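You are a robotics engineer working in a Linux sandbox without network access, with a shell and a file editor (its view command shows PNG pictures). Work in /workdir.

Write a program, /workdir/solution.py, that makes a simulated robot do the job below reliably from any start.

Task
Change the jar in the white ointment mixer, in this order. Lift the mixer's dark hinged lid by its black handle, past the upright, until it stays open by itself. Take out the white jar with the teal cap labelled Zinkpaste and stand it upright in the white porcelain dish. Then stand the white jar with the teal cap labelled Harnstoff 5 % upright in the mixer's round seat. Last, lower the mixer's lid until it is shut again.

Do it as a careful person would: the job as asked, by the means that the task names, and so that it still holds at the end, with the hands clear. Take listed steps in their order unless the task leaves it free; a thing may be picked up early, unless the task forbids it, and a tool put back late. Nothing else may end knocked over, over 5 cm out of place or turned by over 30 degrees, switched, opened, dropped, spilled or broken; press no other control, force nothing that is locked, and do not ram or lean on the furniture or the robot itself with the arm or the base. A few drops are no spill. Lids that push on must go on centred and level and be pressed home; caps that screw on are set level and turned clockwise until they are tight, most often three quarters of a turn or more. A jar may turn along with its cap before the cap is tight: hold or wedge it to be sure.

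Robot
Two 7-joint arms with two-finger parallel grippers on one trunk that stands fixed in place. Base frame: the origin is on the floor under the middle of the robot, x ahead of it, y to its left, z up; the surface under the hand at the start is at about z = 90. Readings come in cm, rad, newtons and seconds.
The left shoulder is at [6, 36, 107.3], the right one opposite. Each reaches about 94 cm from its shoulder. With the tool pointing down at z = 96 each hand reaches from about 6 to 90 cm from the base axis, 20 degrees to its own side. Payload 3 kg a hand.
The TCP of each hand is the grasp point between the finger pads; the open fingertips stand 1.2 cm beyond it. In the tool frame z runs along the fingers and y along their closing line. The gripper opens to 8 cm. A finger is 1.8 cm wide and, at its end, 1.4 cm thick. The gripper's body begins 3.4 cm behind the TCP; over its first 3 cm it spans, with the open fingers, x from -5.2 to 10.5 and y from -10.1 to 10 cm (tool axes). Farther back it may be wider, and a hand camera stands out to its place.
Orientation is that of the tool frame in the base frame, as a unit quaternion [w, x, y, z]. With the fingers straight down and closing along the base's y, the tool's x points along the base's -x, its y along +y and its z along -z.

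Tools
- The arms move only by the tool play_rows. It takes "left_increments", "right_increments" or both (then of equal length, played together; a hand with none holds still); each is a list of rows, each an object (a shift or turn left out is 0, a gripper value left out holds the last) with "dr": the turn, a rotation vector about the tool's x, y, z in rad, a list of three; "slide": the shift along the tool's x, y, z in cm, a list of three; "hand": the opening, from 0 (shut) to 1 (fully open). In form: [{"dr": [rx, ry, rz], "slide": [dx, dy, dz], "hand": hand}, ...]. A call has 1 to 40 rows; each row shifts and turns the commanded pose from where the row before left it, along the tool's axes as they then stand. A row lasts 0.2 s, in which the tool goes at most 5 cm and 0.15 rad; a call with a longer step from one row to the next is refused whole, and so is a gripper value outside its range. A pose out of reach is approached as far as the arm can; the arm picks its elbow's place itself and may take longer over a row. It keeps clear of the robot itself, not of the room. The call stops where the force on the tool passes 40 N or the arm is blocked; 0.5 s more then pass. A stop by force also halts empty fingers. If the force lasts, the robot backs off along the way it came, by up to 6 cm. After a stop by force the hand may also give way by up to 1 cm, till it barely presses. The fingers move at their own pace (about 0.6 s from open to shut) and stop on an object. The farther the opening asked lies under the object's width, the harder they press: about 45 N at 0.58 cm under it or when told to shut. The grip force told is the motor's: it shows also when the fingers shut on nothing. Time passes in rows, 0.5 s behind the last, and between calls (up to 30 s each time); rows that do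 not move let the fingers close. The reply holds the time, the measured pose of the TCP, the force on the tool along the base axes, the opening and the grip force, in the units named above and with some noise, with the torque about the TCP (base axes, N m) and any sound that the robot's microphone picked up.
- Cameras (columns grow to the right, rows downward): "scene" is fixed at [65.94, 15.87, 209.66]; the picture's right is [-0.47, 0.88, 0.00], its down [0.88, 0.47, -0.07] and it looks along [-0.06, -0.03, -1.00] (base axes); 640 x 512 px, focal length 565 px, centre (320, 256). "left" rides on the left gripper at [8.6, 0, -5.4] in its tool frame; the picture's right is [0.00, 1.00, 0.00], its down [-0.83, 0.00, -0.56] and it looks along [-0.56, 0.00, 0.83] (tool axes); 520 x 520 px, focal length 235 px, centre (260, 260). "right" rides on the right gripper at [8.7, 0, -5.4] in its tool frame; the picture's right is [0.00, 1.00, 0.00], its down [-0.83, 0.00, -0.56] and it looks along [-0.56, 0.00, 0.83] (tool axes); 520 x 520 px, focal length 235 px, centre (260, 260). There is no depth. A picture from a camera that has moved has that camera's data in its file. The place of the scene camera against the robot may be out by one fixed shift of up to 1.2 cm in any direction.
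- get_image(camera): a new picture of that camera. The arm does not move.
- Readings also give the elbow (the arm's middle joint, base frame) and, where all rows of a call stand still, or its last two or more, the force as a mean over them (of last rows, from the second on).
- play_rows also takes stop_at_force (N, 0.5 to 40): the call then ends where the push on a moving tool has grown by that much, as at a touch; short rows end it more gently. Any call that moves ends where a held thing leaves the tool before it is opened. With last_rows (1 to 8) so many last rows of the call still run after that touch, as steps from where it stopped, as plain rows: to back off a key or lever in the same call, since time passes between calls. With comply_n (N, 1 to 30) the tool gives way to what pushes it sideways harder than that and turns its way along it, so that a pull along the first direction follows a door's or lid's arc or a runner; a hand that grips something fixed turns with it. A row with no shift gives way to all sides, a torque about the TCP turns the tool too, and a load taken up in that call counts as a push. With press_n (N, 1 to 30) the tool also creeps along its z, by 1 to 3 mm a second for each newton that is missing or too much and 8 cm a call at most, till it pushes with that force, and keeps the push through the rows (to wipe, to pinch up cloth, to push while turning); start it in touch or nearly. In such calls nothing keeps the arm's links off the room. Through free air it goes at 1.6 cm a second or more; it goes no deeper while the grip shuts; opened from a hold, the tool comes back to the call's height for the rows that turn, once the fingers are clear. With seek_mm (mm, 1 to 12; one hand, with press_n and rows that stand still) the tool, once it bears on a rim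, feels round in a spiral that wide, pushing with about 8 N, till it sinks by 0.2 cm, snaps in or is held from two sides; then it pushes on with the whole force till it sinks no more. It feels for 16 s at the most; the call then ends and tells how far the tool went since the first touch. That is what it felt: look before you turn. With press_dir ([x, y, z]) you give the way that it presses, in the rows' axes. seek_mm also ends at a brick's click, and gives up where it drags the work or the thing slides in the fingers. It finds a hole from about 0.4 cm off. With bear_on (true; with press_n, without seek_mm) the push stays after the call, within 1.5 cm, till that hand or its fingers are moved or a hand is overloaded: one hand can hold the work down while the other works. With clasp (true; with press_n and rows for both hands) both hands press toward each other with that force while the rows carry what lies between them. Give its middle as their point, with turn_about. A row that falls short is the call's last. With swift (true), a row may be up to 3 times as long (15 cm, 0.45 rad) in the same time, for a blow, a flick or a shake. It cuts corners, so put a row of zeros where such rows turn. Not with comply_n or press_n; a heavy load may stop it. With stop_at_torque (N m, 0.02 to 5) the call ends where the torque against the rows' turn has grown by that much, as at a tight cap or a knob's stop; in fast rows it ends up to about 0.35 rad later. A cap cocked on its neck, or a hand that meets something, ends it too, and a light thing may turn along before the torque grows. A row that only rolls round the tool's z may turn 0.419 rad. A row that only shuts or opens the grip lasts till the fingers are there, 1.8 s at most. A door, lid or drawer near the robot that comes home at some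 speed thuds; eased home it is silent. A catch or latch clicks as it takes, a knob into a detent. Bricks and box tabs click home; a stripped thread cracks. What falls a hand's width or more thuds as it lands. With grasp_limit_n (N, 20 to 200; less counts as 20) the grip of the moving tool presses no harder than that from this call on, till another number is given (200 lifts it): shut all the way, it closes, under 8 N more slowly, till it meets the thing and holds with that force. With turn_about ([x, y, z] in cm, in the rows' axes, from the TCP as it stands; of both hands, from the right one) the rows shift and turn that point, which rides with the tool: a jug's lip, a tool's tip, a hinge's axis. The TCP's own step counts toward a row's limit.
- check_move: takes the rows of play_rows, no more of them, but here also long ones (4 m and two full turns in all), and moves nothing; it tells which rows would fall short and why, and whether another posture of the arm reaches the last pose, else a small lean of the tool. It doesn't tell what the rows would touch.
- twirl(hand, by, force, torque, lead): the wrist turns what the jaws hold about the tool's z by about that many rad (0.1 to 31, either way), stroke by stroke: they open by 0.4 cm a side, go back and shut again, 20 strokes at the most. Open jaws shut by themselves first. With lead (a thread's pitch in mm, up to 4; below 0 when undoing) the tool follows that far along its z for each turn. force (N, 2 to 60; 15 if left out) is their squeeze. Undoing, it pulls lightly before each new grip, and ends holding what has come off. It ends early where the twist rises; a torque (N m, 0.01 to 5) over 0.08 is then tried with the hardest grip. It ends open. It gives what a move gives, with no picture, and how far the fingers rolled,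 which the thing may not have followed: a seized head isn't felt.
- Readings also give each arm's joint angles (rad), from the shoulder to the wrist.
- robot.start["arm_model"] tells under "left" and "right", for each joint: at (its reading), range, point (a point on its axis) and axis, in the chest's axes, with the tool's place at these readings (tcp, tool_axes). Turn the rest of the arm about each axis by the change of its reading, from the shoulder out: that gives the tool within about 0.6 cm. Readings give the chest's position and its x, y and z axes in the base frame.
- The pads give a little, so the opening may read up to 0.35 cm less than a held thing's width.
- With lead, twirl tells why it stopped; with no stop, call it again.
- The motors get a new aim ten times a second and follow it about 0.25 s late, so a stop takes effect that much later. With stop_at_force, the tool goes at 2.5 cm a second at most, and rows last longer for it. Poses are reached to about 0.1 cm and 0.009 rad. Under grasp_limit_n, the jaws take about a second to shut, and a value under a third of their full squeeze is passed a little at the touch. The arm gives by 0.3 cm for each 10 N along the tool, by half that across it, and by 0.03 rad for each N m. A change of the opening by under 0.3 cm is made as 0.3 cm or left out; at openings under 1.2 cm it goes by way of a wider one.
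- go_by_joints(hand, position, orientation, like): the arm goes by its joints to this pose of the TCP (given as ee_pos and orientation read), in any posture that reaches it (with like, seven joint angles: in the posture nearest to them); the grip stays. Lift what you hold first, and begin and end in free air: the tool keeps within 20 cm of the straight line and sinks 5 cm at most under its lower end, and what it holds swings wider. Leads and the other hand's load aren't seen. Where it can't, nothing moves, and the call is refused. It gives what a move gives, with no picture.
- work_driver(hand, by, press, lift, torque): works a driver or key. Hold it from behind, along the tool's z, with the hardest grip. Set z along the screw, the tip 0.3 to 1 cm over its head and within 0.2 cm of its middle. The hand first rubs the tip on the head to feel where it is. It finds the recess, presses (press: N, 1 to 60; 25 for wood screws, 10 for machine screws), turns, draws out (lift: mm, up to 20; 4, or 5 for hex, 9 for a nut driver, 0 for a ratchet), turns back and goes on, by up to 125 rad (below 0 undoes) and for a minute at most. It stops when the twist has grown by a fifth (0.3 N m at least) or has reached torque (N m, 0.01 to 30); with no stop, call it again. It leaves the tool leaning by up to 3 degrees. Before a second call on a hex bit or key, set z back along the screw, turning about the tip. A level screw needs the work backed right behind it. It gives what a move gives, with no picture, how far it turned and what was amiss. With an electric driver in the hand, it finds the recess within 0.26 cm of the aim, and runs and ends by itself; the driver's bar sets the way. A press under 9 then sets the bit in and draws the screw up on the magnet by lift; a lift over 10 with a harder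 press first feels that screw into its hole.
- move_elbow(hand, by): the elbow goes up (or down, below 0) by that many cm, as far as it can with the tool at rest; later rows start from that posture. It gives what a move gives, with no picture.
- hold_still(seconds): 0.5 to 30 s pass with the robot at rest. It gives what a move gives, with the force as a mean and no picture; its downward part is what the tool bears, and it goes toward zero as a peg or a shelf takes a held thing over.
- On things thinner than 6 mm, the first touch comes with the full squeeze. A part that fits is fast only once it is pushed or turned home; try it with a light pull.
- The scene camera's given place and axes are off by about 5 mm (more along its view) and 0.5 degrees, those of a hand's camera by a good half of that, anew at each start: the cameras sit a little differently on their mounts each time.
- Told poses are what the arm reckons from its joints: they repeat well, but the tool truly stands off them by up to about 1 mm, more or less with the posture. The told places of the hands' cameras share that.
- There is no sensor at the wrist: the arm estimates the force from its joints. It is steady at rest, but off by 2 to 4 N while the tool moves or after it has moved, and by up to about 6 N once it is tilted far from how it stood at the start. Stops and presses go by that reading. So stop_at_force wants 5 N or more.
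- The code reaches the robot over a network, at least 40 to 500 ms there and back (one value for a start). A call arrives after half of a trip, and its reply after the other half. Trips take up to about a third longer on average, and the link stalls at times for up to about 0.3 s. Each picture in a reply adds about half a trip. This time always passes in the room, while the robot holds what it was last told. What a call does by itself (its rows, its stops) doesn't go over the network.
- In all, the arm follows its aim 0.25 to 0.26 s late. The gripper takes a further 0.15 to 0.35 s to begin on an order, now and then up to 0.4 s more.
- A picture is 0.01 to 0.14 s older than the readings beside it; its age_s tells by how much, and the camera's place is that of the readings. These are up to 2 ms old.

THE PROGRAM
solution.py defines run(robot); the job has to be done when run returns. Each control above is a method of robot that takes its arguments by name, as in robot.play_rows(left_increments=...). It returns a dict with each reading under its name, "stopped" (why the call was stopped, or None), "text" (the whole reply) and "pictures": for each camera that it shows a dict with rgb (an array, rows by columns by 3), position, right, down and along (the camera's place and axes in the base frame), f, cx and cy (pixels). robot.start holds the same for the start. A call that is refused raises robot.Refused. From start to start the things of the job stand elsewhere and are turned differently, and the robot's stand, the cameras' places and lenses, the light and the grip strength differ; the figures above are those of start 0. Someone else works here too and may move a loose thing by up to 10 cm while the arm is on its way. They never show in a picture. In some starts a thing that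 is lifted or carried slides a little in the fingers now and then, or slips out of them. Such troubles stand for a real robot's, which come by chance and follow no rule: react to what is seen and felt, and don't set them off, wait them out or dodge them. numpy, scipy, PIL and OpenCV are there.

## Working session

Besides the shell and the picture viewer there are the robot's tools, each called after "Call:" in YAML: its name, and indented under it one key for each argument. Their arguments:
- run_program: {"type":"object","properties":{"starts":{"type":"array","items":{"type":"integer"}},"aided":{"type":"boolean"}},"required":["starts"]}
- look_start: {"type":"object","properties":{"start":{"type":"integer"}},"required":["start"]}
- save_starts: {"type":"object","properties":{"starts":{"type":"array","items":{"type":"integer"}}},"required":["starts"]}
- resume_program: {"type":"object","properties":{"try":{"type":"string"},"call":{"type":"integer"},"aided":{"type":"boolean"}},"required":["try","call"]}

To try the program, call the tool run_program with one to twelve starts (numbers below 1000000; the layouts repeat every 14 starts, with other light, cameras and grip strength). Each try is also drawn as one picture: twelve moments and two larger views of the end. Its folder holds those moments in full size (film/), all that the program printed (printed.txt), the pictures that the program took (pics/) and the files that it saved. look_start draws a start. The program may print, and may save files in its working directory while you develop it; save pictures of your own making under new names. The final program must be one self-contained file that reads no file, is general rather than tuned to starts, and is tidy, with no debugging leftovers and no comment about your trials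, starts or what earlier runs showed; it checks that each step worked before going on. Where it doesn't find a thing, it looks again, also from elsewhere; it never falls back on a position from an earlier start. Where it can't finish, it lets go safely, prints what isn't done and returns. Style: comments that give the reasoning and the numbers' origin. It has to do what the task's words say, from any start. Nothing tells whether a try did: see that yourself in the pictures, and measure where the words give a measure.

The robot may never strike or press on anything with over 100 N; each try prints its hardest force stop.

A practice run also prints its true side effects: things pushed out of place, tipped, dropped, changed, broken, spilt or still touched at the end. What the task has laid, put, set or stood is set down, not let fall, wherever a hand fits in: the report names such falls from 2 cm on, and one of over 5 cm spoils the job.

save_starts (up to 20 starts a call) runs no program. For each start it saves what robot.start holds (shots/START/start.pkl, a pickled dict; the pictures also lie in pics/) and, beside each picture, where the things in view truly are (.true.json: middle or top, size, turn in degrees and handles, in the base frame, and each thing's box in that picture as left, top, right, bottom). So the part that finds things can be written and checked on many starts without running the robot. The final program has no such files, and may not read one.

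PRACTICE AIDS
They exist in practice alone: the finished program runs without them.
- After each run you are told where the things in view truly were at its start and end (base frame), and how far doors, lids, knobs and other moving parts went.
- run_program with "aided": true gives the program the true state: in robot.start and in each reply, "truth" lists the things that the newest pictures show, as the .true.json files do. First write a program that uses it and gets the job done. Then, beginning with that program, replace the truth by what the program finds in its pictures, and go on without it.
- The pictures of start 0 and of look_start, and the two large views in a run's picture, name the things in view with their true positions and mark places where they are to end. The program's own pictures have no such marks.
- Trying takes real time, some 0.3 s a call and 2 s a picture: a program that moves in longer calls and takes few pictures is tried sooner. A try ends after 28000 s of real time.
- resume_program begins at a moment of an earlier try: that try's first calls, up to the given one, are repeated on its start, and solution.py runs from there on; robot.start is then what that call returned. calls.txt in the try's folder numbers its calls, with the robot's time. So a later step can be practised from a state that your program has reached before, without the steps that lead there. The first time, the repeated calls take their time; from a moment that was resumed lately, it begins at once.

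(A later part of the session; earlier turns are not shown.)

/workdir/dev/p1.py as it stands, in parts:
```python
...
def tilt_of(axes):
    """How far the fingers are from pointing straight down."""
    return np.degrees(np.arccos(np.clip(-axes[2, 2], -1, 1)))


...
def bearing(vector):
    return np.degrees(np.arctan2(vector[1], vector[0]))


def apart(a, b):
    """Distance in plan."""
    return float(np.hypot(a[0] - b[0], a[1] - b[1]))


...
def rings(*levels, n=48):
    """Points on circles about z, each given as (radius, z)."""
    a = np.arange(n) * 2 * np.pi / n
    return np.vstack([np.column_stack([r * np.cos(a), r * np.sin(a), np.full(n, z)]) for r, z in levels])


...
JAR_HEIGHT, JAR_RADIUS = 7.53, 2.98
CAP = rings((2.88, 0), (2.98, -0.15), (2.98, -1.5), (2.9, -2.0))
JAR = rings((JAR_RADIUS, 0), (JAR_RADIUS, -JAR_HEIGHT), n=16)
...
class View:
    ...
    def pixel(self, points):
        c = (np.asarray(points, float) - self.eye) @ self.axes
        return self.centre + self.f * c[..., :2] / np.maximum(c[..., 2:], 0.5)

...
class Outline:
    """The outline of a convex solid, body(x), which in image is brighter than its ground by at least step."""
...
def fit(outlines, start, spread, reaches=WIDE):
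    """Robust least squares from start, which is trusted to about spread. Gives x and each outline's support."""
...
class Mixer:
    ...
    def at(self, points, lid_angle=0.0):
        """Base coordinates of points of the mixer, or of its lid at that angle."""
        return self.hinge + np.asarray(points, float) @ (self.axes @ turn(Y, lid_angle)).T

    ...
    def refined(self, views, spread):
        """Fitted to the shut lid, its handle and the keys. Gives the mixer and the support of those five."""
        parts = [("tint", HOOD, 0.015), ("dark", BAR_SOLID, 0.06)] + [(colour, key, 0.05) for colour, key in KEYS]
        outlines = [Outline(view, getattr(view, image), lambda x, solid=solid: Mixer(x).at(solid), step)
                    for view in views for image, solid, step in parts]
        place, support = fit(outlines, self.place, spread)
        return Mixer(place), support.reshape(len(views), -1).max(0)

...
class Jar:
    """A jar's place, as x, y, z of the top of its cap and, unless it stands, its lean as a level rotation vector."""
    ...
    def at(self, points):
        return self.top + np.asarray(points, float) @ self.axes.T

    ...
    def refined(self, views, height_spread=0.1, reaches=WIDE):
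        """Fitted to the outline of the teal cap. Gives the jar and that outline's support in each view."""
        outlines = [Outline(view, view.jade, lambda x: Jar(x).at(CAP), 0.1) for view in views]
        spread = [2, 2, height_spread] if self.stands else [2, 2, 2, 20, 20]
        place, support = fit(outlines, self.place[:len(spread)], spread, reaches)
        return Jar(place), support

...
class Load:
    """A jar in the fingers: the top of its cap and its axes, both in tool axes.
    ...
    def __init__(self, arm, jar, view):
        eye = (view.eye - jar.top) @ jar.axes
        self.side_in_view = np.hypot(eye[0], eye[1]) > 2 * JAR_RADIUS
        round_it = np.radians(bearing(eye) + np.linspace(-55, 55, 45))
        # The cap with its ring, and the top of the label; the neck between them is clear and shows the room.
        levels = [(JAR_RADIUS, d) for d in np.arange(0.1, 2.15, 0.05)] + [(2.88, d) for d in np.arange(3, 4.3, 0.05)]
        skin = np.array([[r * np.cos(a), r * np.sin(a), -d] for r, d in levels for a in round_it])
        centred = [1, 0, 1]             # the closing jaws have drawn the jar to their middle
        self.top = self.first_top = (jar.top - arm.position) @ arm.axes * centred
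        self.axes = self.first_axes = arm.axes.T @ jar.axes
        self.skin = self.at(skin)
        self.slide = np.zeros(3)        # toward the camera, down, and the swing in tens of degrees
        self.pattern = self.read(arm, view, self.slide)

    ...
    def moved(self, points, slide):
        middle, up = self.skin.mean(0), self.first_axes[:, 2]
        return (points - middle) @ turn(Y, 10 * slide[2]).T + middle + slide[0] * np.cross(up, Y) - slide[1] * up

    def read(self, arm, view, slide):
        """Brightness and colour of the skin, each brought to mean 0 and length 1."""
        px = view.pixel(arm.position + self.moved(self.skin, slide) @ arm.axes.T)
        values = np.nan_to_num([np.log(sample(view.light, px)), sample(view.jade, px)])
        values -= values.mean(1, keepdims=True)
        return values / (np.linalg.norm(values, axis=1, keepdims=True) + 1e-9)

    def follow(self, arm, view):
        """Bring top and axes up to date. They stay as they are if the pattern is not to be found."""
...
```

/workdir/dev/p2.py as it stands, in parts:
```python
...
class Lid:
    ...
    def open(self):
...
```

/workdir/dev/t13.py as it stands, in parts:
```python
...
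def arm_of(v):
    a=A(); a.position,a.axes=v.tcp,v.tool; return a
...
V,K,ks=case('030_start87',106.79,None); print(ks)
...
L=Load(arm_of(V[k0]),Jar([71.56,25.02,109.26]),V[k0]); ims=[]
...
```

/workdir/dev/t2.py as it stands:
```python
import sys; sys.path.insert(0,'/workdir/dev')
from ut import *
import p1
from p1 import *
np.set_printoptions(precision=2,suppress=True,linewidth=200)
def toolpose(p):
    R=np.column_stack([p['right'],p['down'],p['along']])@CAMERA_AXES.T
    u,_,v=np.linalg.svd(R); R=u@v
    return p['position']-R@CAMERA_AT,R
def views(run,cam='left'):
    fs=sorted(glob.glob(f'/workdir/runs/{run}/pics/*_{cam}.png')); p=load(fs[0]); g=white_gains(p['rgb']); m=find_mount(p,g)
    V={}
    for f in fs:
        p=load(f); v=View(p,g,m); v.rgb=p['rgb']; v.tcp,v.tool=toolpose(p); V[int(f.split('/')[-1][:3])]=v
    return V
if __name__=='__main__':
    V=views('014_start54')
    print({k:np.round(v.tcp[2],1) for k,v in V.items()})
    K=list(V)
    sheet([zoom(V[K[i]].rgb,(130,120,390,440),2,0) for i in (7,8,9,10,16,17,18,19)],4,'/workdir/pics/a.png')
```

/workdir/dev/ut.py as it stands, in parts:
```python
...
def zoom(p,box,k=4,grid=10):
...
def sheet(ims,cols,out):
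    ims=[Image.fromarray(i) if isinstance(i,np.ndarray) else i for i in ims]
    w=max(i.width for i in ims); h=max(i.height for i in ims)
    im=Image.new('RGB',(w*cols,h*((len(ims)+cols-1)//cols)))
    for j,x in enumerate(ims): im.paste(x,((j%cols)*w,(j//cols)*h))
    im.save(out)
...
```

```bash
cd /workdir/dev; sed -n 330,660p p2.py
```

```text
    def change_to(self, arm):
        if arm is not self.arm:
            self.park()
            self.arm = arm

    # ---- looking about

    def ever_wider(self):
        """Views of the bench, the cheap ones first, then from places high enough to clear everything on it."""
        arm = self.arm
        yield from (each.look() for each in sorted(self.arms, key=lambda each: each is not arm))
        yield View(self.robot.get_image(camera="scene")["pictures"]["scene"], self.scene_gains)
        for x, y in ((56, 10), (60, 35), (50, -8), (48, 25)):
            position = np.array([x, y * arm.sign, BENCH + 38])
            self.travel(arm.within_reach(position, arm.axes if arm.load else leaning(0)))
            yield arm.look()

    def find_mixer(self):
        found = [hit for arm in self.arms for hit in spot_mixer(arm.first_view)]
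        found = found or next(filter(None, map(spot_mixer, self.ever_wider())), None)
        if not found:
            raise Trouble("the mixer is nowhere to be seen")
        mixer = max(found, key=lambda hit: hit[0])[1]
        self.arms.sort(key=lambda arm: apart(arm.shoulder, mixer.hinge))
        arm, self.arm = self.arms
        self.change_to(arm)
        # Three ever closer views, the last as near to the handle as the camera is to the fingers it is set by.
        views = []
        for point, tilt, opening in (([-28, -6, 24], 0, 1.0), ([-20, 0, 16.5], 0, 1.0), ([-25, 0, 12.5], 40, 0.0)):
            arm.go(mixer.pose(point, tilt), grip=opening)
            views.append(arm.look())
            mixer, support = mixer.refined(views, [1, 1, 1, 2])
        if arm.mount is None or support[:2].min() < 0.6:
            raise Trouble("the lid's handle cannot be placed closely enough")
        self.mixer = mixer
        return views[:2] + [arm.first_view for arm in self.arms]

    def search(self, views, spot, name):
        """The place that most views agree on. Unless two of those given show the thing, more are taken."""
        found = [hit for view in views for hit in spot(view, self.mixer.bench)]
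        more = self.ever_wider()
        while sum(support for support, _ in found) < 1.5 and (view := next(more, None)):
            found += spot(view, self.mixer.bench)
        if not found:
            raise Trouble(f"{name} is nowhere to be seen")
        return max((place for _, place in found), key=lambda p: sum(s for s, q in found if apart(p, q) < 3))

    def find_dish(self):
        for view in self.ever_wider():
            places = [place for _, place in spot_dish(view, self.mixer.bench) if apart(place, self.dish) < 20]
            if places:
                self.dish = min(places, key=lambda place: apart(place, self.dish))
                return
        raise Trouble("the dish is nowhere to be seen")

    def find_jar(self):
        """The jar nearest to where it last was: it may have been pushed, or have dropped, tipped and rolled."""
        well, bench = self.mixer.at(SEAT)[2], self.mixer.bench

        def floor_at(point):
            x, y, _ = self.mixer.local(point)
            return well if -28.5 < x < 1.5 and abs(y) < 14 else bench

        tried = []
        for view in self.ever_wider():
            # The middle of a cap is 3 to 7 cm up, as the jar lies or stands.
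            points = [p for floor in (well, bench) for p in teal_patches(view, floor + 5) if floor_at(p) == floor]
            for near in sorted(points, key=lambda p: apart(p, self.jar.top)):
                if apart(near, self.jar.top) < 40 and all(apart(near, p) > 4.5 for p in tried + [self.other_jar.top]):
                    tried.append(near)
                    views = [self.look_at(near, offset) for offset in ([3, 7], [-4, 0], [3, -7])]
                    jar = make_out_jar(views, near, floor_at(near))
                    if jar and apart(jar.top, self.other_jar.top) > 2:
                        self.jar = jar
                        return
        raise Trouble("the jar is nowhere to be seen")

    def look_at(self, point, offset):
        """A view of a point from 10 cm over it, offset along and across the arm's line, or as near as is clear."""
        line = self.arm.line(point)
        position, up_and_out = point + turn(Z, line) @ [*offset, 10], Z - self.mixer.axes[:, 0]
        for way in np.arange(0, 25, 0.5):
            pose = self.arm.within_reach(position + way * up_and_out, leaning(5, line))
            if self.clearance(*pose) > 2:
                self.travel(pose)
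                break
        return self.arm.look()

    # ---- choosing a hold

    def heading_for(self, arm, jar, slant, spare=0.0):
        """The heading round the jar from which the hand comes down to it most naturally. None if from none."""
        options = []
        for heading in range(0, 360, 10):
            pose = jar.grasp(slant, heading)
            roll, tilt = arm.roll(*pose), tilt_of(pose[1])
            if abs(roll + 45 * arm.sign) < 165 and (jar.stands or tilt < 50) and abs(pose[1][2, 1]) < 0.5:
                poses = [raised(pose, height) for height in (0, 2, HOVER)]
                if min(arm.spare_reach(*p) for p in poses) > spare:
                    options.append((abs(roll) + 2 * tilt, heading, poses))
        # The fingers come down by close views, to a millimetre or two, so a fifth of the room will do for them.
        for room in (2.5, 1.5, 0.8):
            for _, heading, poses in sorted(options, key=lambda option: option[0]):
                if all(self.clearance(*p, fingers=5) > room for p in poses):
                    return heading
        return None

    def plan(self, jar, floor):
        """An arm and a slant that serve both for this standing jar and for its place on floor. None if none do."""
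        for arm in self.arms:
            for spare in (4.0, 2.0, 0.0):
                for slant in SLANTS:
                    if all(self.heading_for(arm, end, slant, spare) is not None for end in (jar, Jar.on(floor))):
                        return arm, slant
        return None

    def plan_stopover(self, goal):
        """A bare spot on the bench to stand the jar on, from which it can go on to goal. Gives spot, arm and slant."""
        mixer, jar = self.mixer, self.jar
        # No nearer to the bench's edge than the mixer itself stands.
        spots = sorted(mixer.at(box([-30, -25, -20], np.arange(-50, 51, 4), [-HINGE_HEIGHT])),
                       key=lambda spot: apart(spot, jar.top))
        holds = [(arm, slant, heading) for arm in self.arms for slant in ANY_SLANTS
                 if (heading := self.heading_for(arm, jar, slant)) is not None]
        if not holds:
            raise Trouble("the fingers cannot get at the jar where it is")
        self.change_to(holds[0][0])
        holds = [(slant, jar.grasp(slant, heading)) for arm, slant, heading in holds if arm is self.arm]
        for view in self.ever_wider():
            view.hide(mixer.at(box([-28.5, 1.5], [-14, 14], [-HINGE_HEIGHT, RIM])))
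            for spot in spots:
                stood = Jar.on(spot)
                if not is_bare(view, stood.at(2.4 * JAR), mixer.bench) or self.plan(stood, goal) is None:
                    continue
                for slant, taken in holds:
                    tilt = np.clip(slant, *FLATTEST)
                    heading = self.heading_for(self.arm, stood, tilt, 1.0)
                    if heading is None:
                        continue
                    put = stood.grasp(tilt, heading)
                    hand = put[0] + HAND @ put[1].T
                    low_parts = np.vstack([stood.at(JAR), hand[hand[:, 2] < mixer.bench + 9]])
                    way = [*self.route(self.arm.pose, raised(taken, HOVER)), taken,
                           *self.route(taken, raised(put, HOVER)), put]
                    if is_bare(view, low_parts, mixer.bench) and self.arm.reaches(*way):
                        return spot, self.arm, slant
        raise Trouble("there is no free spot to stand the jar on")

    # ---- one jar

    def pick(self, slant):
        """Take the jar under its cap. False if it is not as it was last seen."""
        arm, views = self.arm, []
        heading = self.heading_for(arm, self.jar, slant)
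        self.travel(raised(self.jar.grasp(slant, heading), HOVER))
        # Look, and come down by what was seen: first to where the fingertips are just over the jar, then all the way.
        for leeway, height, pace in ((2.5, 4.5, {"step": 1}), (0.6, 0, {"step": 0.5, "stop": 10})):
            views.append(arm.look())
            seen, support = self.jar.refined(views)
            if support[-1] < 0.5 or apart(seen.top, self.jar.top) > leeway:
                break
            self.jar = seen
            if not arm.move(raised(seen.grasp(slant, heading), height), **pace):
                break
        else:
            # From this low the cap's top mirrors the room, so only part of its outline shows.
            seen, support = self.jar.refined([arm.look()])
            if support[0] > 0.35 and apart(seen.top, self.jar.top) < 0.8:
                arm.grip(0.0)
                if abs(arm.width - 2 * JAR_RADIUS) < 0.7:
                    arm.load = Load(arm, self.jar, arm.look())
                    return True
                arm.grip(1.0)
        arm.move(raised(self.jar.grasp(slant, heading), HOVER), step=2)
        return False

    def standing_pose(self, floor):
        """The pose in which the held jar stands on floor; it settles from a few degrees of lean. None if none."""
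        load = self.arm.load
        upright = np.clip(np.degrees(np.arctan2(-load.axes[0, 2], -load.axes[2, 2])), *FLATTEST)
        for slant in upright + np.array([0, -3, 3, -6, 6, -9, 9]):
            heading = self.heading_for(self.arm, Jar.on(floor), slant)
            if heading is not None:
                axes = leaning(slant, heading)
                x, y, _ = axes @ load.at(-JAR_HEIGHT * Z)
                return floor - [x, y, (load.at(JAR) @ axes[2]).min()], axes
        return None

    def touch_down(self, position, axes):
        """Lower until the jar bears. True if that is at the height it should be."""
        arm = self.arm
        for _ in range(3):
            height = arm.position[2]
            if arm.move((position - 1.8 * Z, axes), step=0.3, stop=6):
                return False
            # The force reading wanders by some newtons, so an early stop only counts when it comes again at once.
            if arm.position[2] < position[2] + 0.4 or height - arm.position[2] < 0.15:
                break
        return arm.position[2] < position[2] + 1.0

    def release(self):
        arm = self.arm
        self.jar = Jar(arm.position + arm.axes @ arm.load.top)
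        arm.load = None
        arm.grip(1.0)
        arm.move(arm.within_reach(*raised(arm.pose, HOVER)), step=2)

    def put(self, goal, follow=None):
        """Stand the held jar on goal(). follow(view) keeps a loose goal up to date and is False if it has moved.

        False if the jar is still held, because the goal is out of reach or the jar does not go down there.
        """
        heights = [HOVER, DISH_DEPTH + 1, 0]        # at the second the jar's bottom is still 1 cm over any rim
        stage = 0
        for _ in range(12):
            pose = self.standing_pose(goal())
            if pose is None:
                break
            if heights[stage] > 0:
                self.travel(raised(pose, heights[stage]))
            arrived = heights[stage] > 0 or self.touch_down(*pose)
            view = self.arm.look()
            stage = stage + 1 if (follow is None or follow(view)) and arrived else 0
            if stage == len(heights):
                self.release()
                return True
        return False

    def carry(self, arm, slant, goal, follow=None):
        """True if the jar was taken and set down on goal(). Else it is not held, and has to be looked for."""
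        self.change_to(arm)
        fallback = self.jar.at(-JAR_HEIGHT * Z) if self.jar.stands else goal()
        if not self.pick(slant):
            return False
        try:
            try:
                # Straight out of its place, and see how it hangs before it has to pass over anything.
                arm.go(raised(arm.pose, SEAT_DEPTH + HEADROOM), step=2.5)
                arm.look()
                return self.put(goal, follow)
            finally:
                if arm.load and arm.holds() and not self.put(lambda: fallback):
                    raise Trouble("the jar cannot be set down")
        except Dropped:
            print("The jar slipped from the fingers.")
            self.release()
            return False

    def follow_dish(self, view):
        seen, support = fit_dish([view], self.dish)
        if support > 0.4 and apart(seen, self.dish) < 2:
            shift, self.dish = apart(seen, self.dish), seen
            return shift < 0.6
        self.find_dish()
        return False

    def is_placed(self, goal, follow):
        """Whether the jar is seen upright on goal(), from over it."""
        self.travel(self.arm.within_reach(*raised((self.jar.top - 2.5 * Z, self.arm.axes), HOVER)))
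        view = self.arm.look()
        seen, support = self.jar.refined([view], 0.5)
        view.hide(seen.at(1.1 * JAR))
        if follow:
            follow(view)
        self.jar = seen if support[0] > 0.7 else self.jar
        # The seat leaves a jar 0.4 cm of play; on the dish's sloping side its top would be farther off than this.
        off = seen.at(-JAR_HEIGHT * Z) - goal()
        return support[0] > 0.7 and np.hypot(off[0], off[1]) < 1.0 and abs(off[2]) < 0.6

    def bring(self, goal, follow=None):
        """Stand the jar on goal(); by way of the bench if it has tipped, or if no one arm reaches both places."""
        for _ in range(10):
            plan = self.plan(self.jar, goal()) if self.jar.stands else None
            if plan is None:
                spot, arm, slant = self.plan_stopover(goal())
                self.carry(arm, slant, lambda: spot)
            elif self.carry(*plan, goal, follow) and self.is_placed(goal, follow):
                return
            self.find_jar()
        raise Trouble("the jar does not stay in its place")

    # ---- the whole

    def work(self):
        views = self.find_mixer()
        seat, lid = self.mixer.at(SEAT), Lid(self.arm, self.mixer)
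        self.dish = self.search(views, spot_dish, "the dish")
        # The Zinkpaste jar is shut in the mixer, so the one jar that stands on the bench is the Harnstoff jar.
        self.jar, self.other_jar = Jar.on(seat), Jar(self.search(views, spot_jars, "the Harnstoff jar"))
        into_dish = (lambda: self.dish, self.follow_dish)
        lid.open()
        self.done = 1
        self.bring(*into_dish)
        self.done, self.jar, self.other_jar = 2, self.other_jar, self.jar
        self.bring(lambda: seat)
        # The dish has been out of sight meanwhile, and the Zinkpaste jar still has to stand in it.
        self.done, self.jar, self.other_jar = 3, self.other_jar, self.jar
        if not self.is_placed(*into_dish):
            self.find_jar()
            self.bring(*into_dish)
        self.change_to(lid.arm)
        lid.shut()
        self.done = 4
        self.park()

    def let_go(self):
        """Set down whatever is held, by touch, and draw the hand back."""
        arm = self.arm
        if arm.load and arm.holds():
            arm.load = None
            arm.move((arm.position * [1, 1, 0] + (BENCH + 2) * Z, arm.axes), step=0.4, stop=8)
        arm.load = None
        arm.grip(1.0 if arm.width > 2 else 0.4)
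        arm.move((arm.position - 8 * arm.axes[:, 2], arm.axes), step=1, stop=15)


def run(robot):
    job = Job(robot)
    try:
        job.work()
        print("The jar is changed and the lid is shut.")
    except (Trouble, robot.Refused) as trouble:
        job.let_go()
        print(f"Stopped: {trouble}. Not done: {'; '.join(STEPS[job.done:]) or 'parking the hand'}.")
```

```bash
cd /workdir/dev; cat t13.py; cat p3.py; cat ../runs/030_start87/log.txt | cut -c1-220 | sed -n 1,200p | grep -n -i -E "load|slide|follow|drop" | head -60
```

```text
from t2 import *
import sys
class A: pass
def arm_of(v):
    a=A(); a.position,a.axes=v.tcp,v.tool; return a
def case(run,z0,top,nth=0):
    V=views(run); K=list(V); ks=[k for k in K if abs(V[k].tcp[2]-z0)<0.25]
    return V,K,ks
V,K,ks=case('030_start87',106.79,None); print(ks)
k0=ks[-1]; nxt=[k for k in K if k>k0][:4]
L=Load(arm_of(V[k0]),Jar([71.56,25.02,109.26]),V[k0]); ims=[]
def draw(v):
    im=zoom(v.rgb,(150,190,370,450),2,0); d=ImageDraw.Draw(im)
    for lv,col in (((2.98,-0.15),'red'),((2.9,-2),'yellow'),((2.88,-3),'blue'),((2.88,-7.2),'blue')):
        for q in (v.pixel(v.tcp+L.at(rings(lv))@v.tool.T)+.5-[150,190])*2: d.ellipse([q[0]-1,q[1]-1,q[0]+1,q[1]+1],fill=col)
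    return im
ims.append(draw(V[k0]))
for k in nxt[:3]:
    L.follow(arm_of(V[k]),V[k]); print(L.slide,L.fun); ims.append(draw(V[k]))
sheet(ims[:3],3,'/workdir/pics/a.png')


# ---- dev logging
np.set_printoptions(precision=2,suppress=True,linewidth=200)
_LOG=open('log.txt','w')
def _log(*a):
    print(*a,file=_LOG); _LOG.flush()
def _fmt(v):
    if isinstance(v,(Mixer,Jar)): return str(v.place)
    if isinstance(v,(tuple,list)): return '('+' '.join(_fmt(u) for u in v)+')'
    if isinstance(v,np.ndarray): return str(v) if v.ndim==1 else 'R'
    if isinstance(v,(float,np.floating)): return '%.2f'%v
    if isinstance(v,(Arm,)): return v.side
    if isinstance(v,View) or callable(v): return '.'
    return str(v)
def _wrap(owner,name,extra=None,args=True):
    f=getattr(owner,name) if owner else globals()[name]
    def g(*a,**k):
        r=f(*a,**k); _log(name,_fmt(a[1:]) if args else '','->',_fmt(r),extra(*a) if extra else ''); return r
    if owner: setattr(owner,name,g)
    else: globals()[name]=g
_note=Arm.note
def _n(self,reply):
    _note(self,reply); h=[l for l in reply.get('text','').split('\n') if l.startswith('heard')]
    _log('    t%.0f'%reply['time'],self.side[0],self.position,'w',self.width,'F',reply[self.side+'_contact_force'],'q6',reply[self.side+'_joint angles'][5],(reply.get('stopped') or '').replace('the force on the tool changed by as much as was asked; the commanded pose now lies','TOUCH').split(' on the row')[0][:150],*h)
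    if h and 'click' not in h[0] or reply.get('stopped') and 'changed by' not in reply['stopped']: print('t%.0f'%reply['time'],self.position,(reply.get('stopped') or '')[:100],*h)
Arm.note=_n
for _o,_names in ((Lid,'angle take_handle lift lower guide'),(Job,'plan_stopover pick touch_down put carry follow_dish is_placed find_dish search'),(Arm,'reaches'),(None,'make_out_jar')):
    for _x in _names.split(): _wrap(_o,_x)
_wrap(Mixer,'refined',args=False)
_wrap(Load,'follow',lambda s,*a:'%.2f %s'%(getattr(s,'fun',-1),s.slide),args=False)
_wrap(Job,'find_jar',lambda s:s.jar.place)
_ref=Jar.refined
def _r(self,views,*a,**k):
    import sys
    r=_ref(self,views,*a,**k)
    if sys._getframe(1).f_code.co_name in('pick','is_placed'): _log('cap',self.place,'->',_fmt(r))
    return r
Jar.refined=_r
_play=Arm.play
def _p(self,*a,**k):
    try: return _play(self,*a,**k)
    except Dropped: _log('DROPPED'); raise
Arm.play=_p
36:DROPPED
55:follow  -> None 0.07 [-0.7   1.11  0.38]
57:follow  -> None 0.07 [-0.76  1.1   0.46]
58:follow_dish (.) -> True 
60:follow  -> None 0.07 [-0.71  1.07  0.44]
61:follow_dish (.) -> True 
64:follow  -> None 0.11 [-0.71  1.11  0.43]
65:follow_dish (.) -> True 
72:follow_dish (.) -> True 
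84:DROPPED
103:follow  -> None 0.02 [-0.01  0.02  0.  ]
105:follow  -> None 0.04 [ 0.02 -0.04 -0.05]
107:follow  -> None 0.02 [-0.01 -0.01  0.01]
110:follow  -> None 0.02 [ 0.01 -0.   -0.02]
120:follow_dish (.) -> True 
```

```bash
cd /workdir/dev; sed -i 's/k0=ks\[-1\]/k0=55/' t13.py; python3 t13.py; sed -n 40,75p ../runs/030_start87/log.txt | cut -c1-200
```

```text
[30, 32, 53, 55, 111]
[-0.74  1.15  0.44] 0.06831055879592896
[-0.76  1.17  0.46] 0.0729360580444336
[-0.76  1.17  0.46] 0.0722876787185669
    t63 l [ 75.72  31.34 117.27] w 7.98 F [-0.5, -1.9, 0.2] q6 1.372 
    t65 l [ 68.24  25.54 116.74] w 7.98 F [-0.6, -1.1, 0.3] q6 1.26 
    t67 l [ 73.95  17.41 116.64] w 7.98 F [-0.9, 0.2, 1.0] q6 1.388 
make_out 0.9391497646192827 [ 71.53  25.02 109.34  -0.45   1.3 ] 1.376487155795568
make_out_jar ([ 72.11  24.84 106.68] 101.68) -> [ 71.53  25.02 109.34   0.     0.  ] 
find_jar () -> None [ 71.53  25.02 109.34   0.     0.  ]
    t70 l [ 71.47  24.97 115.9 ] w 7.98 F [0.4, -0.2, 0.3] q6 1.14 
cap [ 71.53  25.02 109.34   0.     0.  ] -> ([ 71.54  25.01 109.28   0.     0.  ] [0.98])
    t72 l [ 71.43  25.05 111.48] w 7.98 F [-2.4, -0.9, 1.6] q6 1.035 
cap [ 71.54  25.01 109.28   0.     0.  ] -> ([ 71.56  25.02 109.26   0.     0.  ] [0.97 1.  ])
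    t75 l [ 71.5   25.04 106.8 ] w 7.98 F [-0.3, -0.1, 0.6] q6 0.939 
cap [ 71.56  25.02 109.26   0.     0.  ] -> ([ 71.54  25.04 109.28   0.     0.  ] [0.94])
    t77 l [ 71.52  25.06 106.78] w 5.81 F [-0.2, 0.1, 0.7] q6 0.939 
pick (10) -> True 
    t79 l [ 71.49  25.09 113.84] w 5.74 F [-1.1, 0.4, -0.4] q6 1.105 
follow  -> None 0.07 [-0.7   1.11  0.38]
    t84 l [ 67.11  -3.08 105.8 ] w 5.66 F [-0.4, -0.4, -0.9] q6 0.927 
follow  -> None 0.07 [-0.76  1.1   0.46]
follow_dish (.) -> True 
    t86 l [ 67.26  -2.96 101.51] w 5.66 F [0.2, 0.5, -0.3] q6 0.819 
follow  -> None 0.07 [-0.71  1.07  0.44]
follow_dish (.) -> True 
    t91 l [67.25 -3.04 96.38] w 5.66 F [-0.7, -0.9, 0.3] q6 0.723 stopped in row 21 (left hand): TOUCH
touch_down ([67.36 -2.97 96.93] R) -> True 
follow  -> None 0.11 [-0.71  1.11  0.43]
follow_dish (.) -> True 
    t93 l [67.25 -3.03 96.38] w 7.94 F [-0.8, -0.6, 0.1] q6 0.723 
    t95 l [ 67.23  -2.99 105.42] w 7.94 F [-0.1, -1.3, 0.7] q6 0.899 
put (. .) -> True 
carry (left 10 . .) -> True 
    t96 l [ 67.95  -3.51 104.12] w 7.94 F [-0.9, -0.2, 1.3] q6 0.89 
cap [67.95 -3.44 97.62  0.    0.  ] -> ([68.7  -3.51 98.15  0.    0.  ] [1.])
follow_dish (.) -> True 
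is_placed (. .) -> True 
    t100 l [ 47.91   6.07 104.07] w 7.94 F [-1.5, -0.2, 1.2] q6 0.791 
cap [47.9   5.93 97.49  0.    0.  ] -> ([47.97  5.99 97.51  0.    0.  ] [1.])
```

View /workdir/pics/a.png

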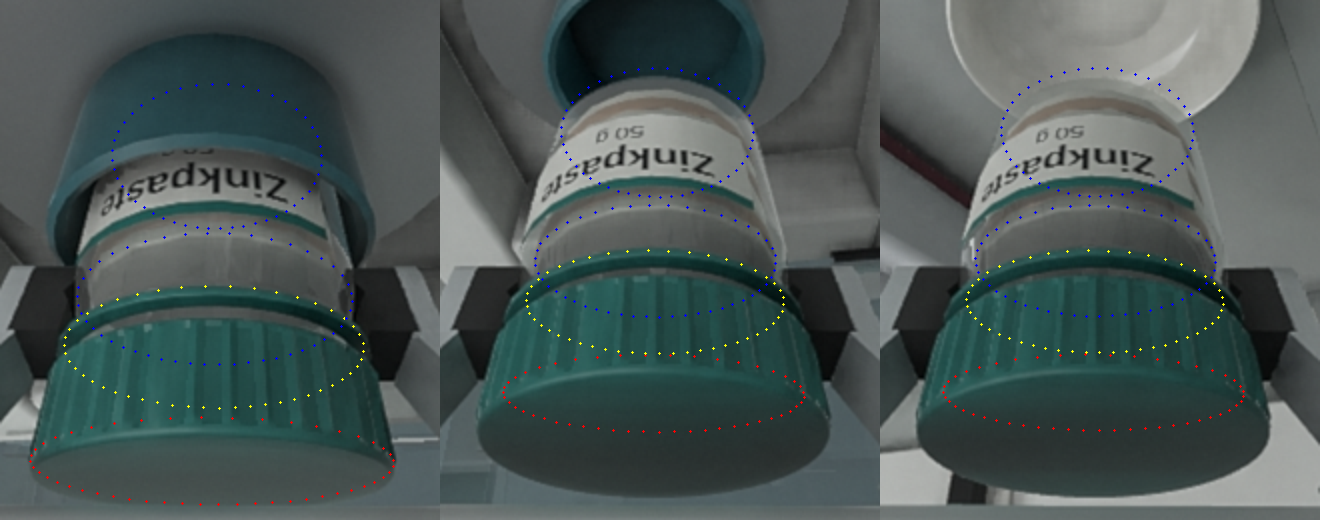

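```bash
cd /workdir/dev; cat t2.py | head -40; cat >> t13.py <<'E'
from scipy.optimize import minimize
v=V[nxt[0]]; a=arm_of(v)
def mm(s): return 1-np.sum(L.read(a,v,s)*L.pattern)/2
for x0 in np.arange(-1.0,0.9,0.15):
    best=min((minimize(lambda u:mm([x0,*u]),[d,s],method='Nelder-Mead') for d in (0.6,0.9,1.2) for s in (-1,0,1)),key=lambda r:r.fun)
    print('%.2f'%x0,best.x,'%.3f'%best.fun)
E
python3 t13.py
```

```text
import sys; sys.path.insert(0,'/workdir/dev')
from ut import *
import p1
from p1 import *
np.set_printoptions(precision=2,suppress=True,linewidth=200)
def toolpose(p):
    R=np.column_stack([p['right'],p['down'],p['along']])@CAMERA_AXES.T
    u,_,v=np.linalg.svd(R); R=u@v
    return p['position']-R@CAMERA_AT,R
def views(run,cam='left'):
    fs=sorted(glob.glob(f'/workdir/runs/{run}/pics/*_{cam}.png')); p=load(fs[0]); g=white_gains(p['rgb']); m=find_mount(p,g)
    V={}
    for f in fs:
        p=load(f); v=View(p,g,m); v.rgb=p['rgb']; v.tcp,v.tool=toolpose(p); V[int(f.split('/')[-1][:3])]=v
    return V
if __name__=='__main__':
    V=views('014_start54')
    print({k:np.round(v.tcp[2],1) for k,v in V.items()})
    K=list(V)
    sheet([zoom(V[K[i]].rgb,(130,120,390,440),2,0) for i in (7,8,9,10,16,17,18,19)],4,'/workdir/pics/a.png')
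[30, 32, 53, 55, 111]
[-0.74  1.15  0.44] 0.06831055879592896
[-0.76  1.17  0.46] 0.0729360580444336
[-0.76  1.17  0.46] 0.0722876787185669
-1.00 [1.34 0.68] 0.071
-0.85 [1.24 0.54] 0.069
-0.70 [1.13 0.4 ] 0.068
-0.55 [1.02 0.28] 0.069
-0.40 [0.91 0.14] 0.069
-0.25 [0.81 0.01] 0.071
-0.10 [ 0.7  -0.12] 0.073
0.05 [ 0.59 -0.25] 0.076
0.20 [ 0.48 -0.38] 0.078
0.35 [ 0.37 -0.49] 0.082
0.50 [ 0.26 -0.6 ] 0.097
0.65 [0.32 0.85] 0.307
0.80 [0.25 1.01] 0.312
```

```bash
cd /workdir/dev; grep -H "^follow  ->" ../runs/0{15,18,29,30}_start*/log.txt ../runs/02[0-8]_start*/log.txt 2>/dev/null | awk '{s=$0; gsub(/[\[\]]/," ",s); n=split(s,a," "); if (a[n-1]>0.3||a[n-1]<-0.3||a[n-2]>0.3||a[n-2]<-0.3) print $0}' | cut -c1-120 | awk -F: '{if($1!=l)print; l=$1}'; sed -n 1,12p ../runs/030_start87/calls.txt
```

```text
../runs/018_start71/log.txt:follow  -> 0.06 [ 0.11  0.39 -0.2 ]
../runs/018_start73/log.txt:follow  -> 0.16 [-1.5   4.34  0.86]
../runs/018_start74/log.txt:follow  -> 0.08 [-0.36  2.22  0.56]
../runs/029_start24/log.txt:follow  -> None 0.05 [-0.35  0.13  0.42]
../runs/030_start87/log.txt:follow  -> None 0.07 [-0.7   1.11  0.38]
../runs/030_start91/log.txt:follow  -> None 0.11 [-0.47  0.24  0.51]
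../runs/022_start3/log.txt:follow  -> None 0.04 [-0.34  0.05  0.12]
../runs/023_start5/log.txt:follow  -> None 0.03 [ 0.12  0.44 -0.06]
../runs/027_start26/log.txt:follow  -> None 0.13 [-0.46  0.45  0.29]
1 2.4 s play_rows
2 4.4 s play_rows
3 4.7 s get_image
4 6.5 s play_rows
5 6.7 s get_image
6 8.9 s play_rows
7 9.2 s get_image
8 11.2 s play_rows
9 11.5 s get_image
10 13.7 s play_rows
11 17.2 s play_rows
12 19.8 s play_rows
```

```bash
cd /workdir/dev; cat > t14.py <<'E'
from t2 import *
import re,sys,importlib
from multiprocessing import Pool
class A: pass
def arm_of(v):
    a=A(); a.position,a.axes=v.tcp,v.tool; return a
def nums(s): return [float(x) for x in re.findall(r'-?\d+\.?\d*',s)]
def one(run):
    L=open(f'/workdir/runs/{run}/log.txt').read().split('\n'); picks=[]; last=None
    for i,l in enumerate(L):
        if l.startswith('cap '): last=l
        if l.startswith('pick') and 'True' in l: picks.append([nums(last.split('->')[0]),None])
        if l.startswith('is_placed') and picks and picks[-1][1] is None and 'True' in l: picks[-1][1]=nums(last.split('->')[1])[:3]
        if l.startswith('DROPPED') and picks and picks[-1][1] is None: picks[-1][1]=False
    V=views(run); K=list(V)
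    refs=[k for k in K if k-2 in V and np.linalg.norm(V[k].tcp-V[k-2].tcp)<0.25]
    out=[]
    if len(refs)!=len(picks): return [f'{run} mismatch {refs} {len(picks)}']
    for k0,(top,seen) in zip(refs,picks):
        if not seen or abs(top[3])+abs(top[4])>0: continue
        Ld=Load(arm_of(V[k0]),Jar(top),V[k0]); prev=k0; funs=[]
        for k in [k for k in K if k>k0]:
            v=V[k]; Ld.follow(arm_of(v),v); funs.append(Ld.fun)
            b=v.tcp+v.tool@Ld.at(-JAR_HEIGHT*Z); low=(v.tcp+Ld.at(JAR)@v.tool.T)[:,2].min()
            if abs(low-(seen[2]-JAR_HEIGHT))<1.5 and apart(b,seen)<2:
                out.append(f'{run} {k0} slide {Ld.slide} fun {max(funs):.2f} err {np.array([b[0]-seen[0],b[1]-seen[1],low-seen[2]+JAR_HEIGHT])}'); break
    return out
if __name__=='__main__':
    runs=sys.argv[1:]
    with Pool(6) as p:
        for o in p.map(one,runs):
            for l in o: print(l)
E
R="018_start71 018_start73 018_start74 030_start87 030_start91 030_start80 030_start81 030_start82 030_start83 030_start84 023_start5 022_start3"; nproc; time python3 t14.py $R
```

```text
2multiprocessing.pool.RemoteTraceback: 
"""
Traceback (most recent call last):
  File "/workdir/dev/t14.py", line 12, in one
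    if l.startswith('pick') and 'True' in l: picks.append([nums(last.split('->')[0]),None])
                                                                ^^^^^^^^^^
AttributeError: 'NoneType' object has no attribute 'split'
"""

The above exception was the direct cause of the following exception:

Traceback (most recent call last):
  File "/workdir/dev/t14.py", line 31, in <module>
    for o in p.map(one,runs):
             ~~~~~^^^^^^^^^^
AttributeError: 'NoneType' object has no attribute 'split'

real	0m4.509s
user	0m6.232s
sys	0m2.148s
```

```bash
cd /workdir/dev; grep -n -E "refined|pick|is_placed|follow|touch" ../runs/018_start74/log.txt | cut -c1-170 | head -50
```

```text
3:refined  -> ([ 83.62  30.11 105.52   0.09] [1.   0.91 1.   1.   1.  ]) 
4:refined  -> ([ 83.68  30.38 105.58   0.1 ] [0.85 0.88 0.97 0.89 1.  ]) 
7:refined  -> ([ 83.51  30.13 105.55   0.12] [1.   0.87 0.99 1.   1.  ]) 
9:refined  -> ([ 83.52  30.07 105.57   0.04] [1.   0.87 1.   1.   1.  ]) 
11:refined  -> ([ 83.51  30.08 105.59   0.09] [1.   0.87 1.   1.   1.  ]) 
39:pick (left old 15) -> True 
57:pick (left old 15) -> True 
59:follow  -> 0.02 [ 0.01  0.04 -0.  ]
60:follow_dish (left .) -> True 
62:follow  -> 0.02 [-0.03  0.07  0.02]
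63:follow_dish (left .) -> True 
65:touch_down (left [67.62  1.23 96.04] R) -> True 
66:follow  -> 0.04 [-0.08  0.03  0.12]
67:follow_dish (left .) -> True 
71:follow_dish (left .) -> True 
83:pick (left new 15) -> True 
85:follow  -> 0.08 [-0.36  2.22  0.56]
87:follow  -> 0.09 [-0.34  2.29  0.57]
89:touch_down (left [ 70.96  30.06 109.46] R) -> True 
90:follow  -> 0.10 [-0.37  2.28  0.53]
```

```bash
cd /workdir/dev; cat > t14.py <<'E'
from t2 import *
import re,sys,pickle,os
from multiprocessing import Pool
class A: pass
def arm_of(v):
    a=A(); a.position,a.axes=v.tcp,v.tool; return a
def one(run):
    V=views(run); K=list(V); out=[]
    refs=[k for k in K if k-2 in V and np.linalg.norm(V[k].tcp-V[k-2].tcp)<0.25 and V[k].tcp[2]<110 and tilt_of(V[k].tool)<36]
    for k0 in refs:
        i=K.index(k0); z=109.25 if V[k0].tcp[2]>100 else 97.53
        jar,s=Jar([*V[k0].tcp[:2],z]).refined([V[K[i-3]],V[K[i-2]]])
        if s.min()<0.6: continue
        Ld=Load(arm_of(V[k0]),jar,V[k0]); funs=[]; floor=90.7 if z>100 else 101.72
        for j in range(i+1,min(i+6,len(K)-1)):
            v=V[K[j]]; Ld.follow(arm_of(v),v); funs.append(Ld.fun)
            if Ld.fun>0.3: break
            b=v.tcp+v.tool@Ld.at(-JAR_HEIGHT*Z); low=(v.tcp+Ld.at(JAR)@v.tool.T)[:,2].min()
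            if abs(low-floor)<0.9 and apart(b,jar.top)>5:
                seen,s=Jar([*b[:2],floor+JAR_HEIGHT]).refined([V[K[j+1]]],0.1)
                out.append(f'{run} {k0} slide {Ld.slide} fun {max(funs):.2f} s {s} err {np.array([*(b-seen.top)[:2],low-floor])}'); break
    return out
if __name__=='__main__':
    with Pool(2) as p:
        for o in p.map(one,sys.argv[1:]):
            for l in o: print(l)
E
R="018_start71 018_start73 018_start74 030_start87 030_start91 030_start80 030_start81 030_start82 030_start83 030_start84 023_start5 022_start3"; time python3 t14.py $R
```

```text
018_start71 55 slide [ 0.12  0.37 -0.22] fun 0.06 s [0.96] err [-0.07  0.11 -0.02]
018_start74 48 slide [-0.02 -0.01  0.04] fun 0.03 s [0.99] err [ 0.05 -0.02  0.04]
030_start87 55 slide [-0.81  1.21  0.53] fun 0.10 s [1.] err [-0.67  0.09 -0.77]
030_start87 102 slide [-0.    0.   -0.01] fun 0.01 s [0.97] err [-0.    0.04  0.05]
030_start91 60 slide [-0.03 -0.01  0.04] fun 0.01 s [0.96] err [ 0.01 -0.01 -0.03]
030_start81 57 slide [-0.01 -0.01  0.01] fun 0.02 s [0.94] err [-0.02 -0.    0.  ]
030_start83 32 slide [-0.01  0.    0.02] fun 0.03 s [1.] err [ 0.03 -0.01  0.  ]
030_start83 57 slide [ 0. -0. -0.] fun 0.01 s [0.97] err [0.03 0.01 0.11]
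030_start84 32 slide [ 0.   -0.    0.01] fun 0.03 s [1.] err [ 0.01  0.03 -0.15]
real	0m10.918s
user	0m16.383s
sys	0m0.950s
```

```bash
cd /workdir/dev; python3 - <<'E'
s=open('t14.py').read()
s=s.replace("if abs(low-floor)<0.9 and apart(b,jar.top)>5:","if low-floor<2.5 and apart(b,jar.top)>5:")
s=s.replace("if s.min()<0.6: continue","if s.min()<0.5: out.append(f'{run} {k0} skip {s}'); continue")
s=s.replace("if Ld.fun>0.3: break","if Ld.fun>0.3: out.append(f'{run} {k0} lost {Ld.fun}'); break")
s=s.replace("V[k].tcp[2]<110 and","V[k].tcp[2]<109 and")
open('t14.py','w').write(s)
E
R="018_start71 018_start73 018_start74 030_start87 030_start91 030_start80 030_start81 030_start82 030_start83 030_start84 023_start5 022_start3"; time python3 t14.py $R
```

```text
018_start71 55 slide [ 0.12  0.37 -0.22] fun 0.06 s [0.96] err [-0.07  0.11 -0.02]
018_start73 32 slide [-1.65  4.51  1.05] fun 0.19 s [1.] err [ 0.08 -0.09 -1.2 ]
018_start74 32 lost 0.30211031436920166
018_start74 48 slide [-0.02 -0.01  0.04] fun 0.03 s [0.99] err [ 0.05 -0.02  0.04]
030_start87 32 lost 0.3078272342681885
030_start87 55 slide [-0.81  1.21  0.53] fun 0.10 s [1.] err [-0.67  0.09 -0.77]
030_start87 102 slide [-0.    0.   -0.01] fun 0.01 s [0.97] err [-0.    0.04  0.05]
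030_start91 60 slide [-0.03 -0.01  0.04] fun 0.01 s [0.96] err [ 0.01 -0.01 -0.03]
030_start80 44 lost 0.4037158489227295
030_start81 57 slide [-0.01 -0.01  0.01] fun 0.02 s [0.94] err [-0.02 -0.    0.  ]
030_start83 32 slide [-0.01  0.    0.02] fun 0.03 s [1.] err [ 0.03 -0.01  0.  ]
030_start83 57 slide [ 0. -0. -0.] fun 0.01 s [0.97] err [0.03 0.01 0.11]
030_start84 32 slide [ 0.   -0.    0.01] fun 0.03 s [1.] err [ 0.01  0.03 -0.15]
023_start5 32 lost 0.7955752015113831
023_start5 83 lost 0.7688683271408081
022_start3 33 lost 0.32512396574020386
022_start3 92 slide [ 0.   -0.   -0.01] fun 0.01 s [0.] err [ 0.    0.   -1.84]
real	0m10.152s
user	0m15.620s
sys	0m0.589s
```

```bash
cd /workdir/dev; sed -i 's/V\[k-2\].tcp)<0.25/V[k-2].tcp)<0.6/' t14.py; python3 - <<'E'
s=open('p1.py').read()
old='''        skin = np.array([[r * np.cos(a), r * np.sin(a), -d] for r, d in levels for a in round_it])
'''
new='''        skin = [[r * np.cos(a), r * np.sin(a), -d] for r, d in levels for a in round_it]
        # That pattern looks much the same from nearer or farther off; the cap's two flanks, with a strip of the
        # fingers behind them, give the distance.
        flanks = np.radians(bearing(eye)) + np.array([-1, 1]) * np.arccos(min(JAR_RADIUS / np.hypot(*eye[:2]), 1))
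        skin += [[r * np.cos(a), r * np.sin(a), -d] for a in flanks
                 for r in JAR_RADIUS + np.linspace(-0.4, 0.4, 17) for d in np.arange(0.2, 1.3, 0.07)]
'''
assert old in s
open('p1.py','w').write(s.replace(old,new))
E
R="018_start71 018_start73 018_start74 030_start87 030_start91 030_start80 030_start81 030_start82 030_start83 030_start84 030_start85 030_start88 030_start89 030_start90"; time python3 t14.py $R; cp p1.py /tmp/p1_new.py; cp p1_v2.py p1.py; echo OLD; python3 t14.py $R; cp /tmp/p1_new.py p1.py
```

```text
018_start71 55 slide [ 0.19  0.32 -0.31] fun 0.09 s [0.96] err [-0.05  0.11  0.01]
018_start73 32 slide [-1.1   4.01  0.61] fun 0.24 s [1.] err [-0.1   0.03 -0.56]
018_start74 32 lost 0.3701632022857666
018_start74 48 slide [-0.08  0.02  0.1 ] fun 0.04 s [0.99] err [ 0.04 -0.01 -0.04]
030_start87 32 lost 0.4257521629333496
030_start87 55 slide [ 0.35  0.36 -0.48] fun 0.20 s [1.] err [-0.91  0.22  0.05]
030_start87 102 slide [-0.02  0.02  0.02] fun 0.03 s [0.96] err [-0.    0.04  0.03]
030_start91 60 slide [-0.04 -0.    0.05] fun 0.04 s [0.96] err [ 0.01 -0.01 -0.04]
030_start80 44 lost 0.4451921582221985
030_start81 57 slide [-0.02 -0.    0.01] fun 0.03 s [0.94] err [-0.02 -0.   -0.  ]
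030_start83 32 slide [-0.02  0.    0.02] fun 0.04 s [1.] err [ 0.03 -0.02  0.01]
030_start83 57 slide [-0.02  0.01  0.01] fun 0.04 s [0.97] err [0.03 0.01 0.1 ]
030_start84 32 slide [-0.01  0.    0.05] fun 0.07 s [1.] err [-0.02  0.05 -0.19]
030_start85 32 slide [-0.05 -0.    0.06] fun 0.05 s [1.] err [ 0.04 -0.02 -0.04]
030_start85 56 slide [-0.02  0.01  0.01] fun 0.03 s [0.95] err [ 0.01 -0.03  0.03]
030_start90 32 slide [-0.01  0.01  0.01] fun 0.04 s [1.] err [-0.03  0.   -0.08]
OLD
018_start71 55 slide [ 0.12  0.37 -0.22] fun 0.06 s [0.96] err [-0.07  0.11 -0.02]
018_start73 32 slide [-1.65  4.51  1.05] fun 0.19 s [1.] err [ 0.08 -0.09 -1.2 ]
018_start74 32 lost 0.30211031436920166
018_start74 48 slide [-0.02 -0.01  0.04] fun 0.03 s [0.99] err [ 0.05 -0.02  0.04]
030_start87 32 lost 0.3078272342681885
030_start87 55 slide [-0.81  1.21  0.53] fun 0.10 s [1.] err [-0.67  0.09 -0.77]
030_start87 102 slide [-0.    0.   -0.01] fun 0.01 s [0.97] err [-0.    0.04  0.05]
030_start91 60 slide [-0.03 -0.01  0.04] fun 0.01 s [0.96] err [ 0.01 -0.01 -0.03]
030_start80 44 lost 0.4037158489227295
030_start81 57 slide [-0.01 -0.01  0.01] fun 0.02 s [0.94] err [-0.02 -0.    0.  ]
030_start83 32 slide [-0.01  0.    0.02] fun 0.03 s [1.] err [ 0.03 -0.01  0.  ]
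030_start83 57 slide [ 0. -0. -0.] fun 0.01 s [0.97] err [0.03 0.01 0.11]
030_start84 32 slide [ 0.   -0.    0.01] fun 0.03 s [1.] err [ 0.01  0.03 -0.15]
030_start85 32 slide [-0.05 -0.    0.06] fun 0.04 s [1.] err [ 0.04 -0.02 -0.04]
030_start85 56 slide [-0.01  0.    0.01] fun 0.01 s [0.95] err [ 0.01 -0.03  0.04]
030_start90 32 slide [-0.01  0.   -0.  ] fun 0.03 s [1.] err [-0.02 -0.   -0.07]
real	0m9.117s
user	0m16.076s
sys	0m0.755s
```

```bash
cd /workdir/dev; cat > t15.py <<'E'
from t2 import *
class A: pass
def arm_of(v):
    a=A(); a.position,a.axes=v.tcp,v.tool; return a
V=views('030_start87'); K=list(V); k0=55; nxt=[k for k in K if k>k0][:5]; print(nxt)
L=Load(arm_of(V[k0]),Jar([71.56,25.02,109.26]),V[k0]); ims=[]
def draw(v,slide):
    im=zoom(v.rgb,(150,190,370,450),2,0); d=ImageDraw.Draw(im)
    for lv,col in (((2.98,-0.15),'red'),((2.9,-2),'yellow'),((2.88,-3),'blue'),((2.88,-7.3),'blue')):
        P=L.moved(L.first_top+rings(lv)@L.first_axes.T,slide)
        for q in (v.pixel(v.tcp+P@v.tool.T)+.5-[150,190])*2: d.ellipse([q[0]-1,q[1]-1,q[0]+1,q[1]+1],fill=col)
    return im
v=V[nxt[1]]; L.follow(arm_of(v),v); print(L.slide,L.fun); ims.append(draw(v,L.slide))
cap=L.first_top+CAP@L.first_axes.T
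x,s=fit([Outline(v,v.jade,lambda x:v.tcp+L.moved(cap,x)@v.tool.T,0.1)],L.slide,[1,1,2]); print(x,s); ims.append(draw(v,x))
vv=V[nxt[3]]
print((vv.tcp+L.moved(L.first_top+np.array([0,0,-JAR_HEIGHT])@L.first_axes.T,x)@vv.tool.T))
ims.append(draw(V[k0],np.zeros(3)))
sheet(ims[:3],3,'/workdir/pics/a.png')
E
python3 t15.py; grep -n -A12 -i "truly\|end" ../runs/030_start87/*.txt | grep -i -E "dish|zink" | head
```

```text
[57, 60, 62, 65, 69]
[ 0.28  0.41 -0.43] 0.18986237049102783
[ 0.1   0.59 -0.38] [0.75]
[67.9  -3.35 90.97]
```

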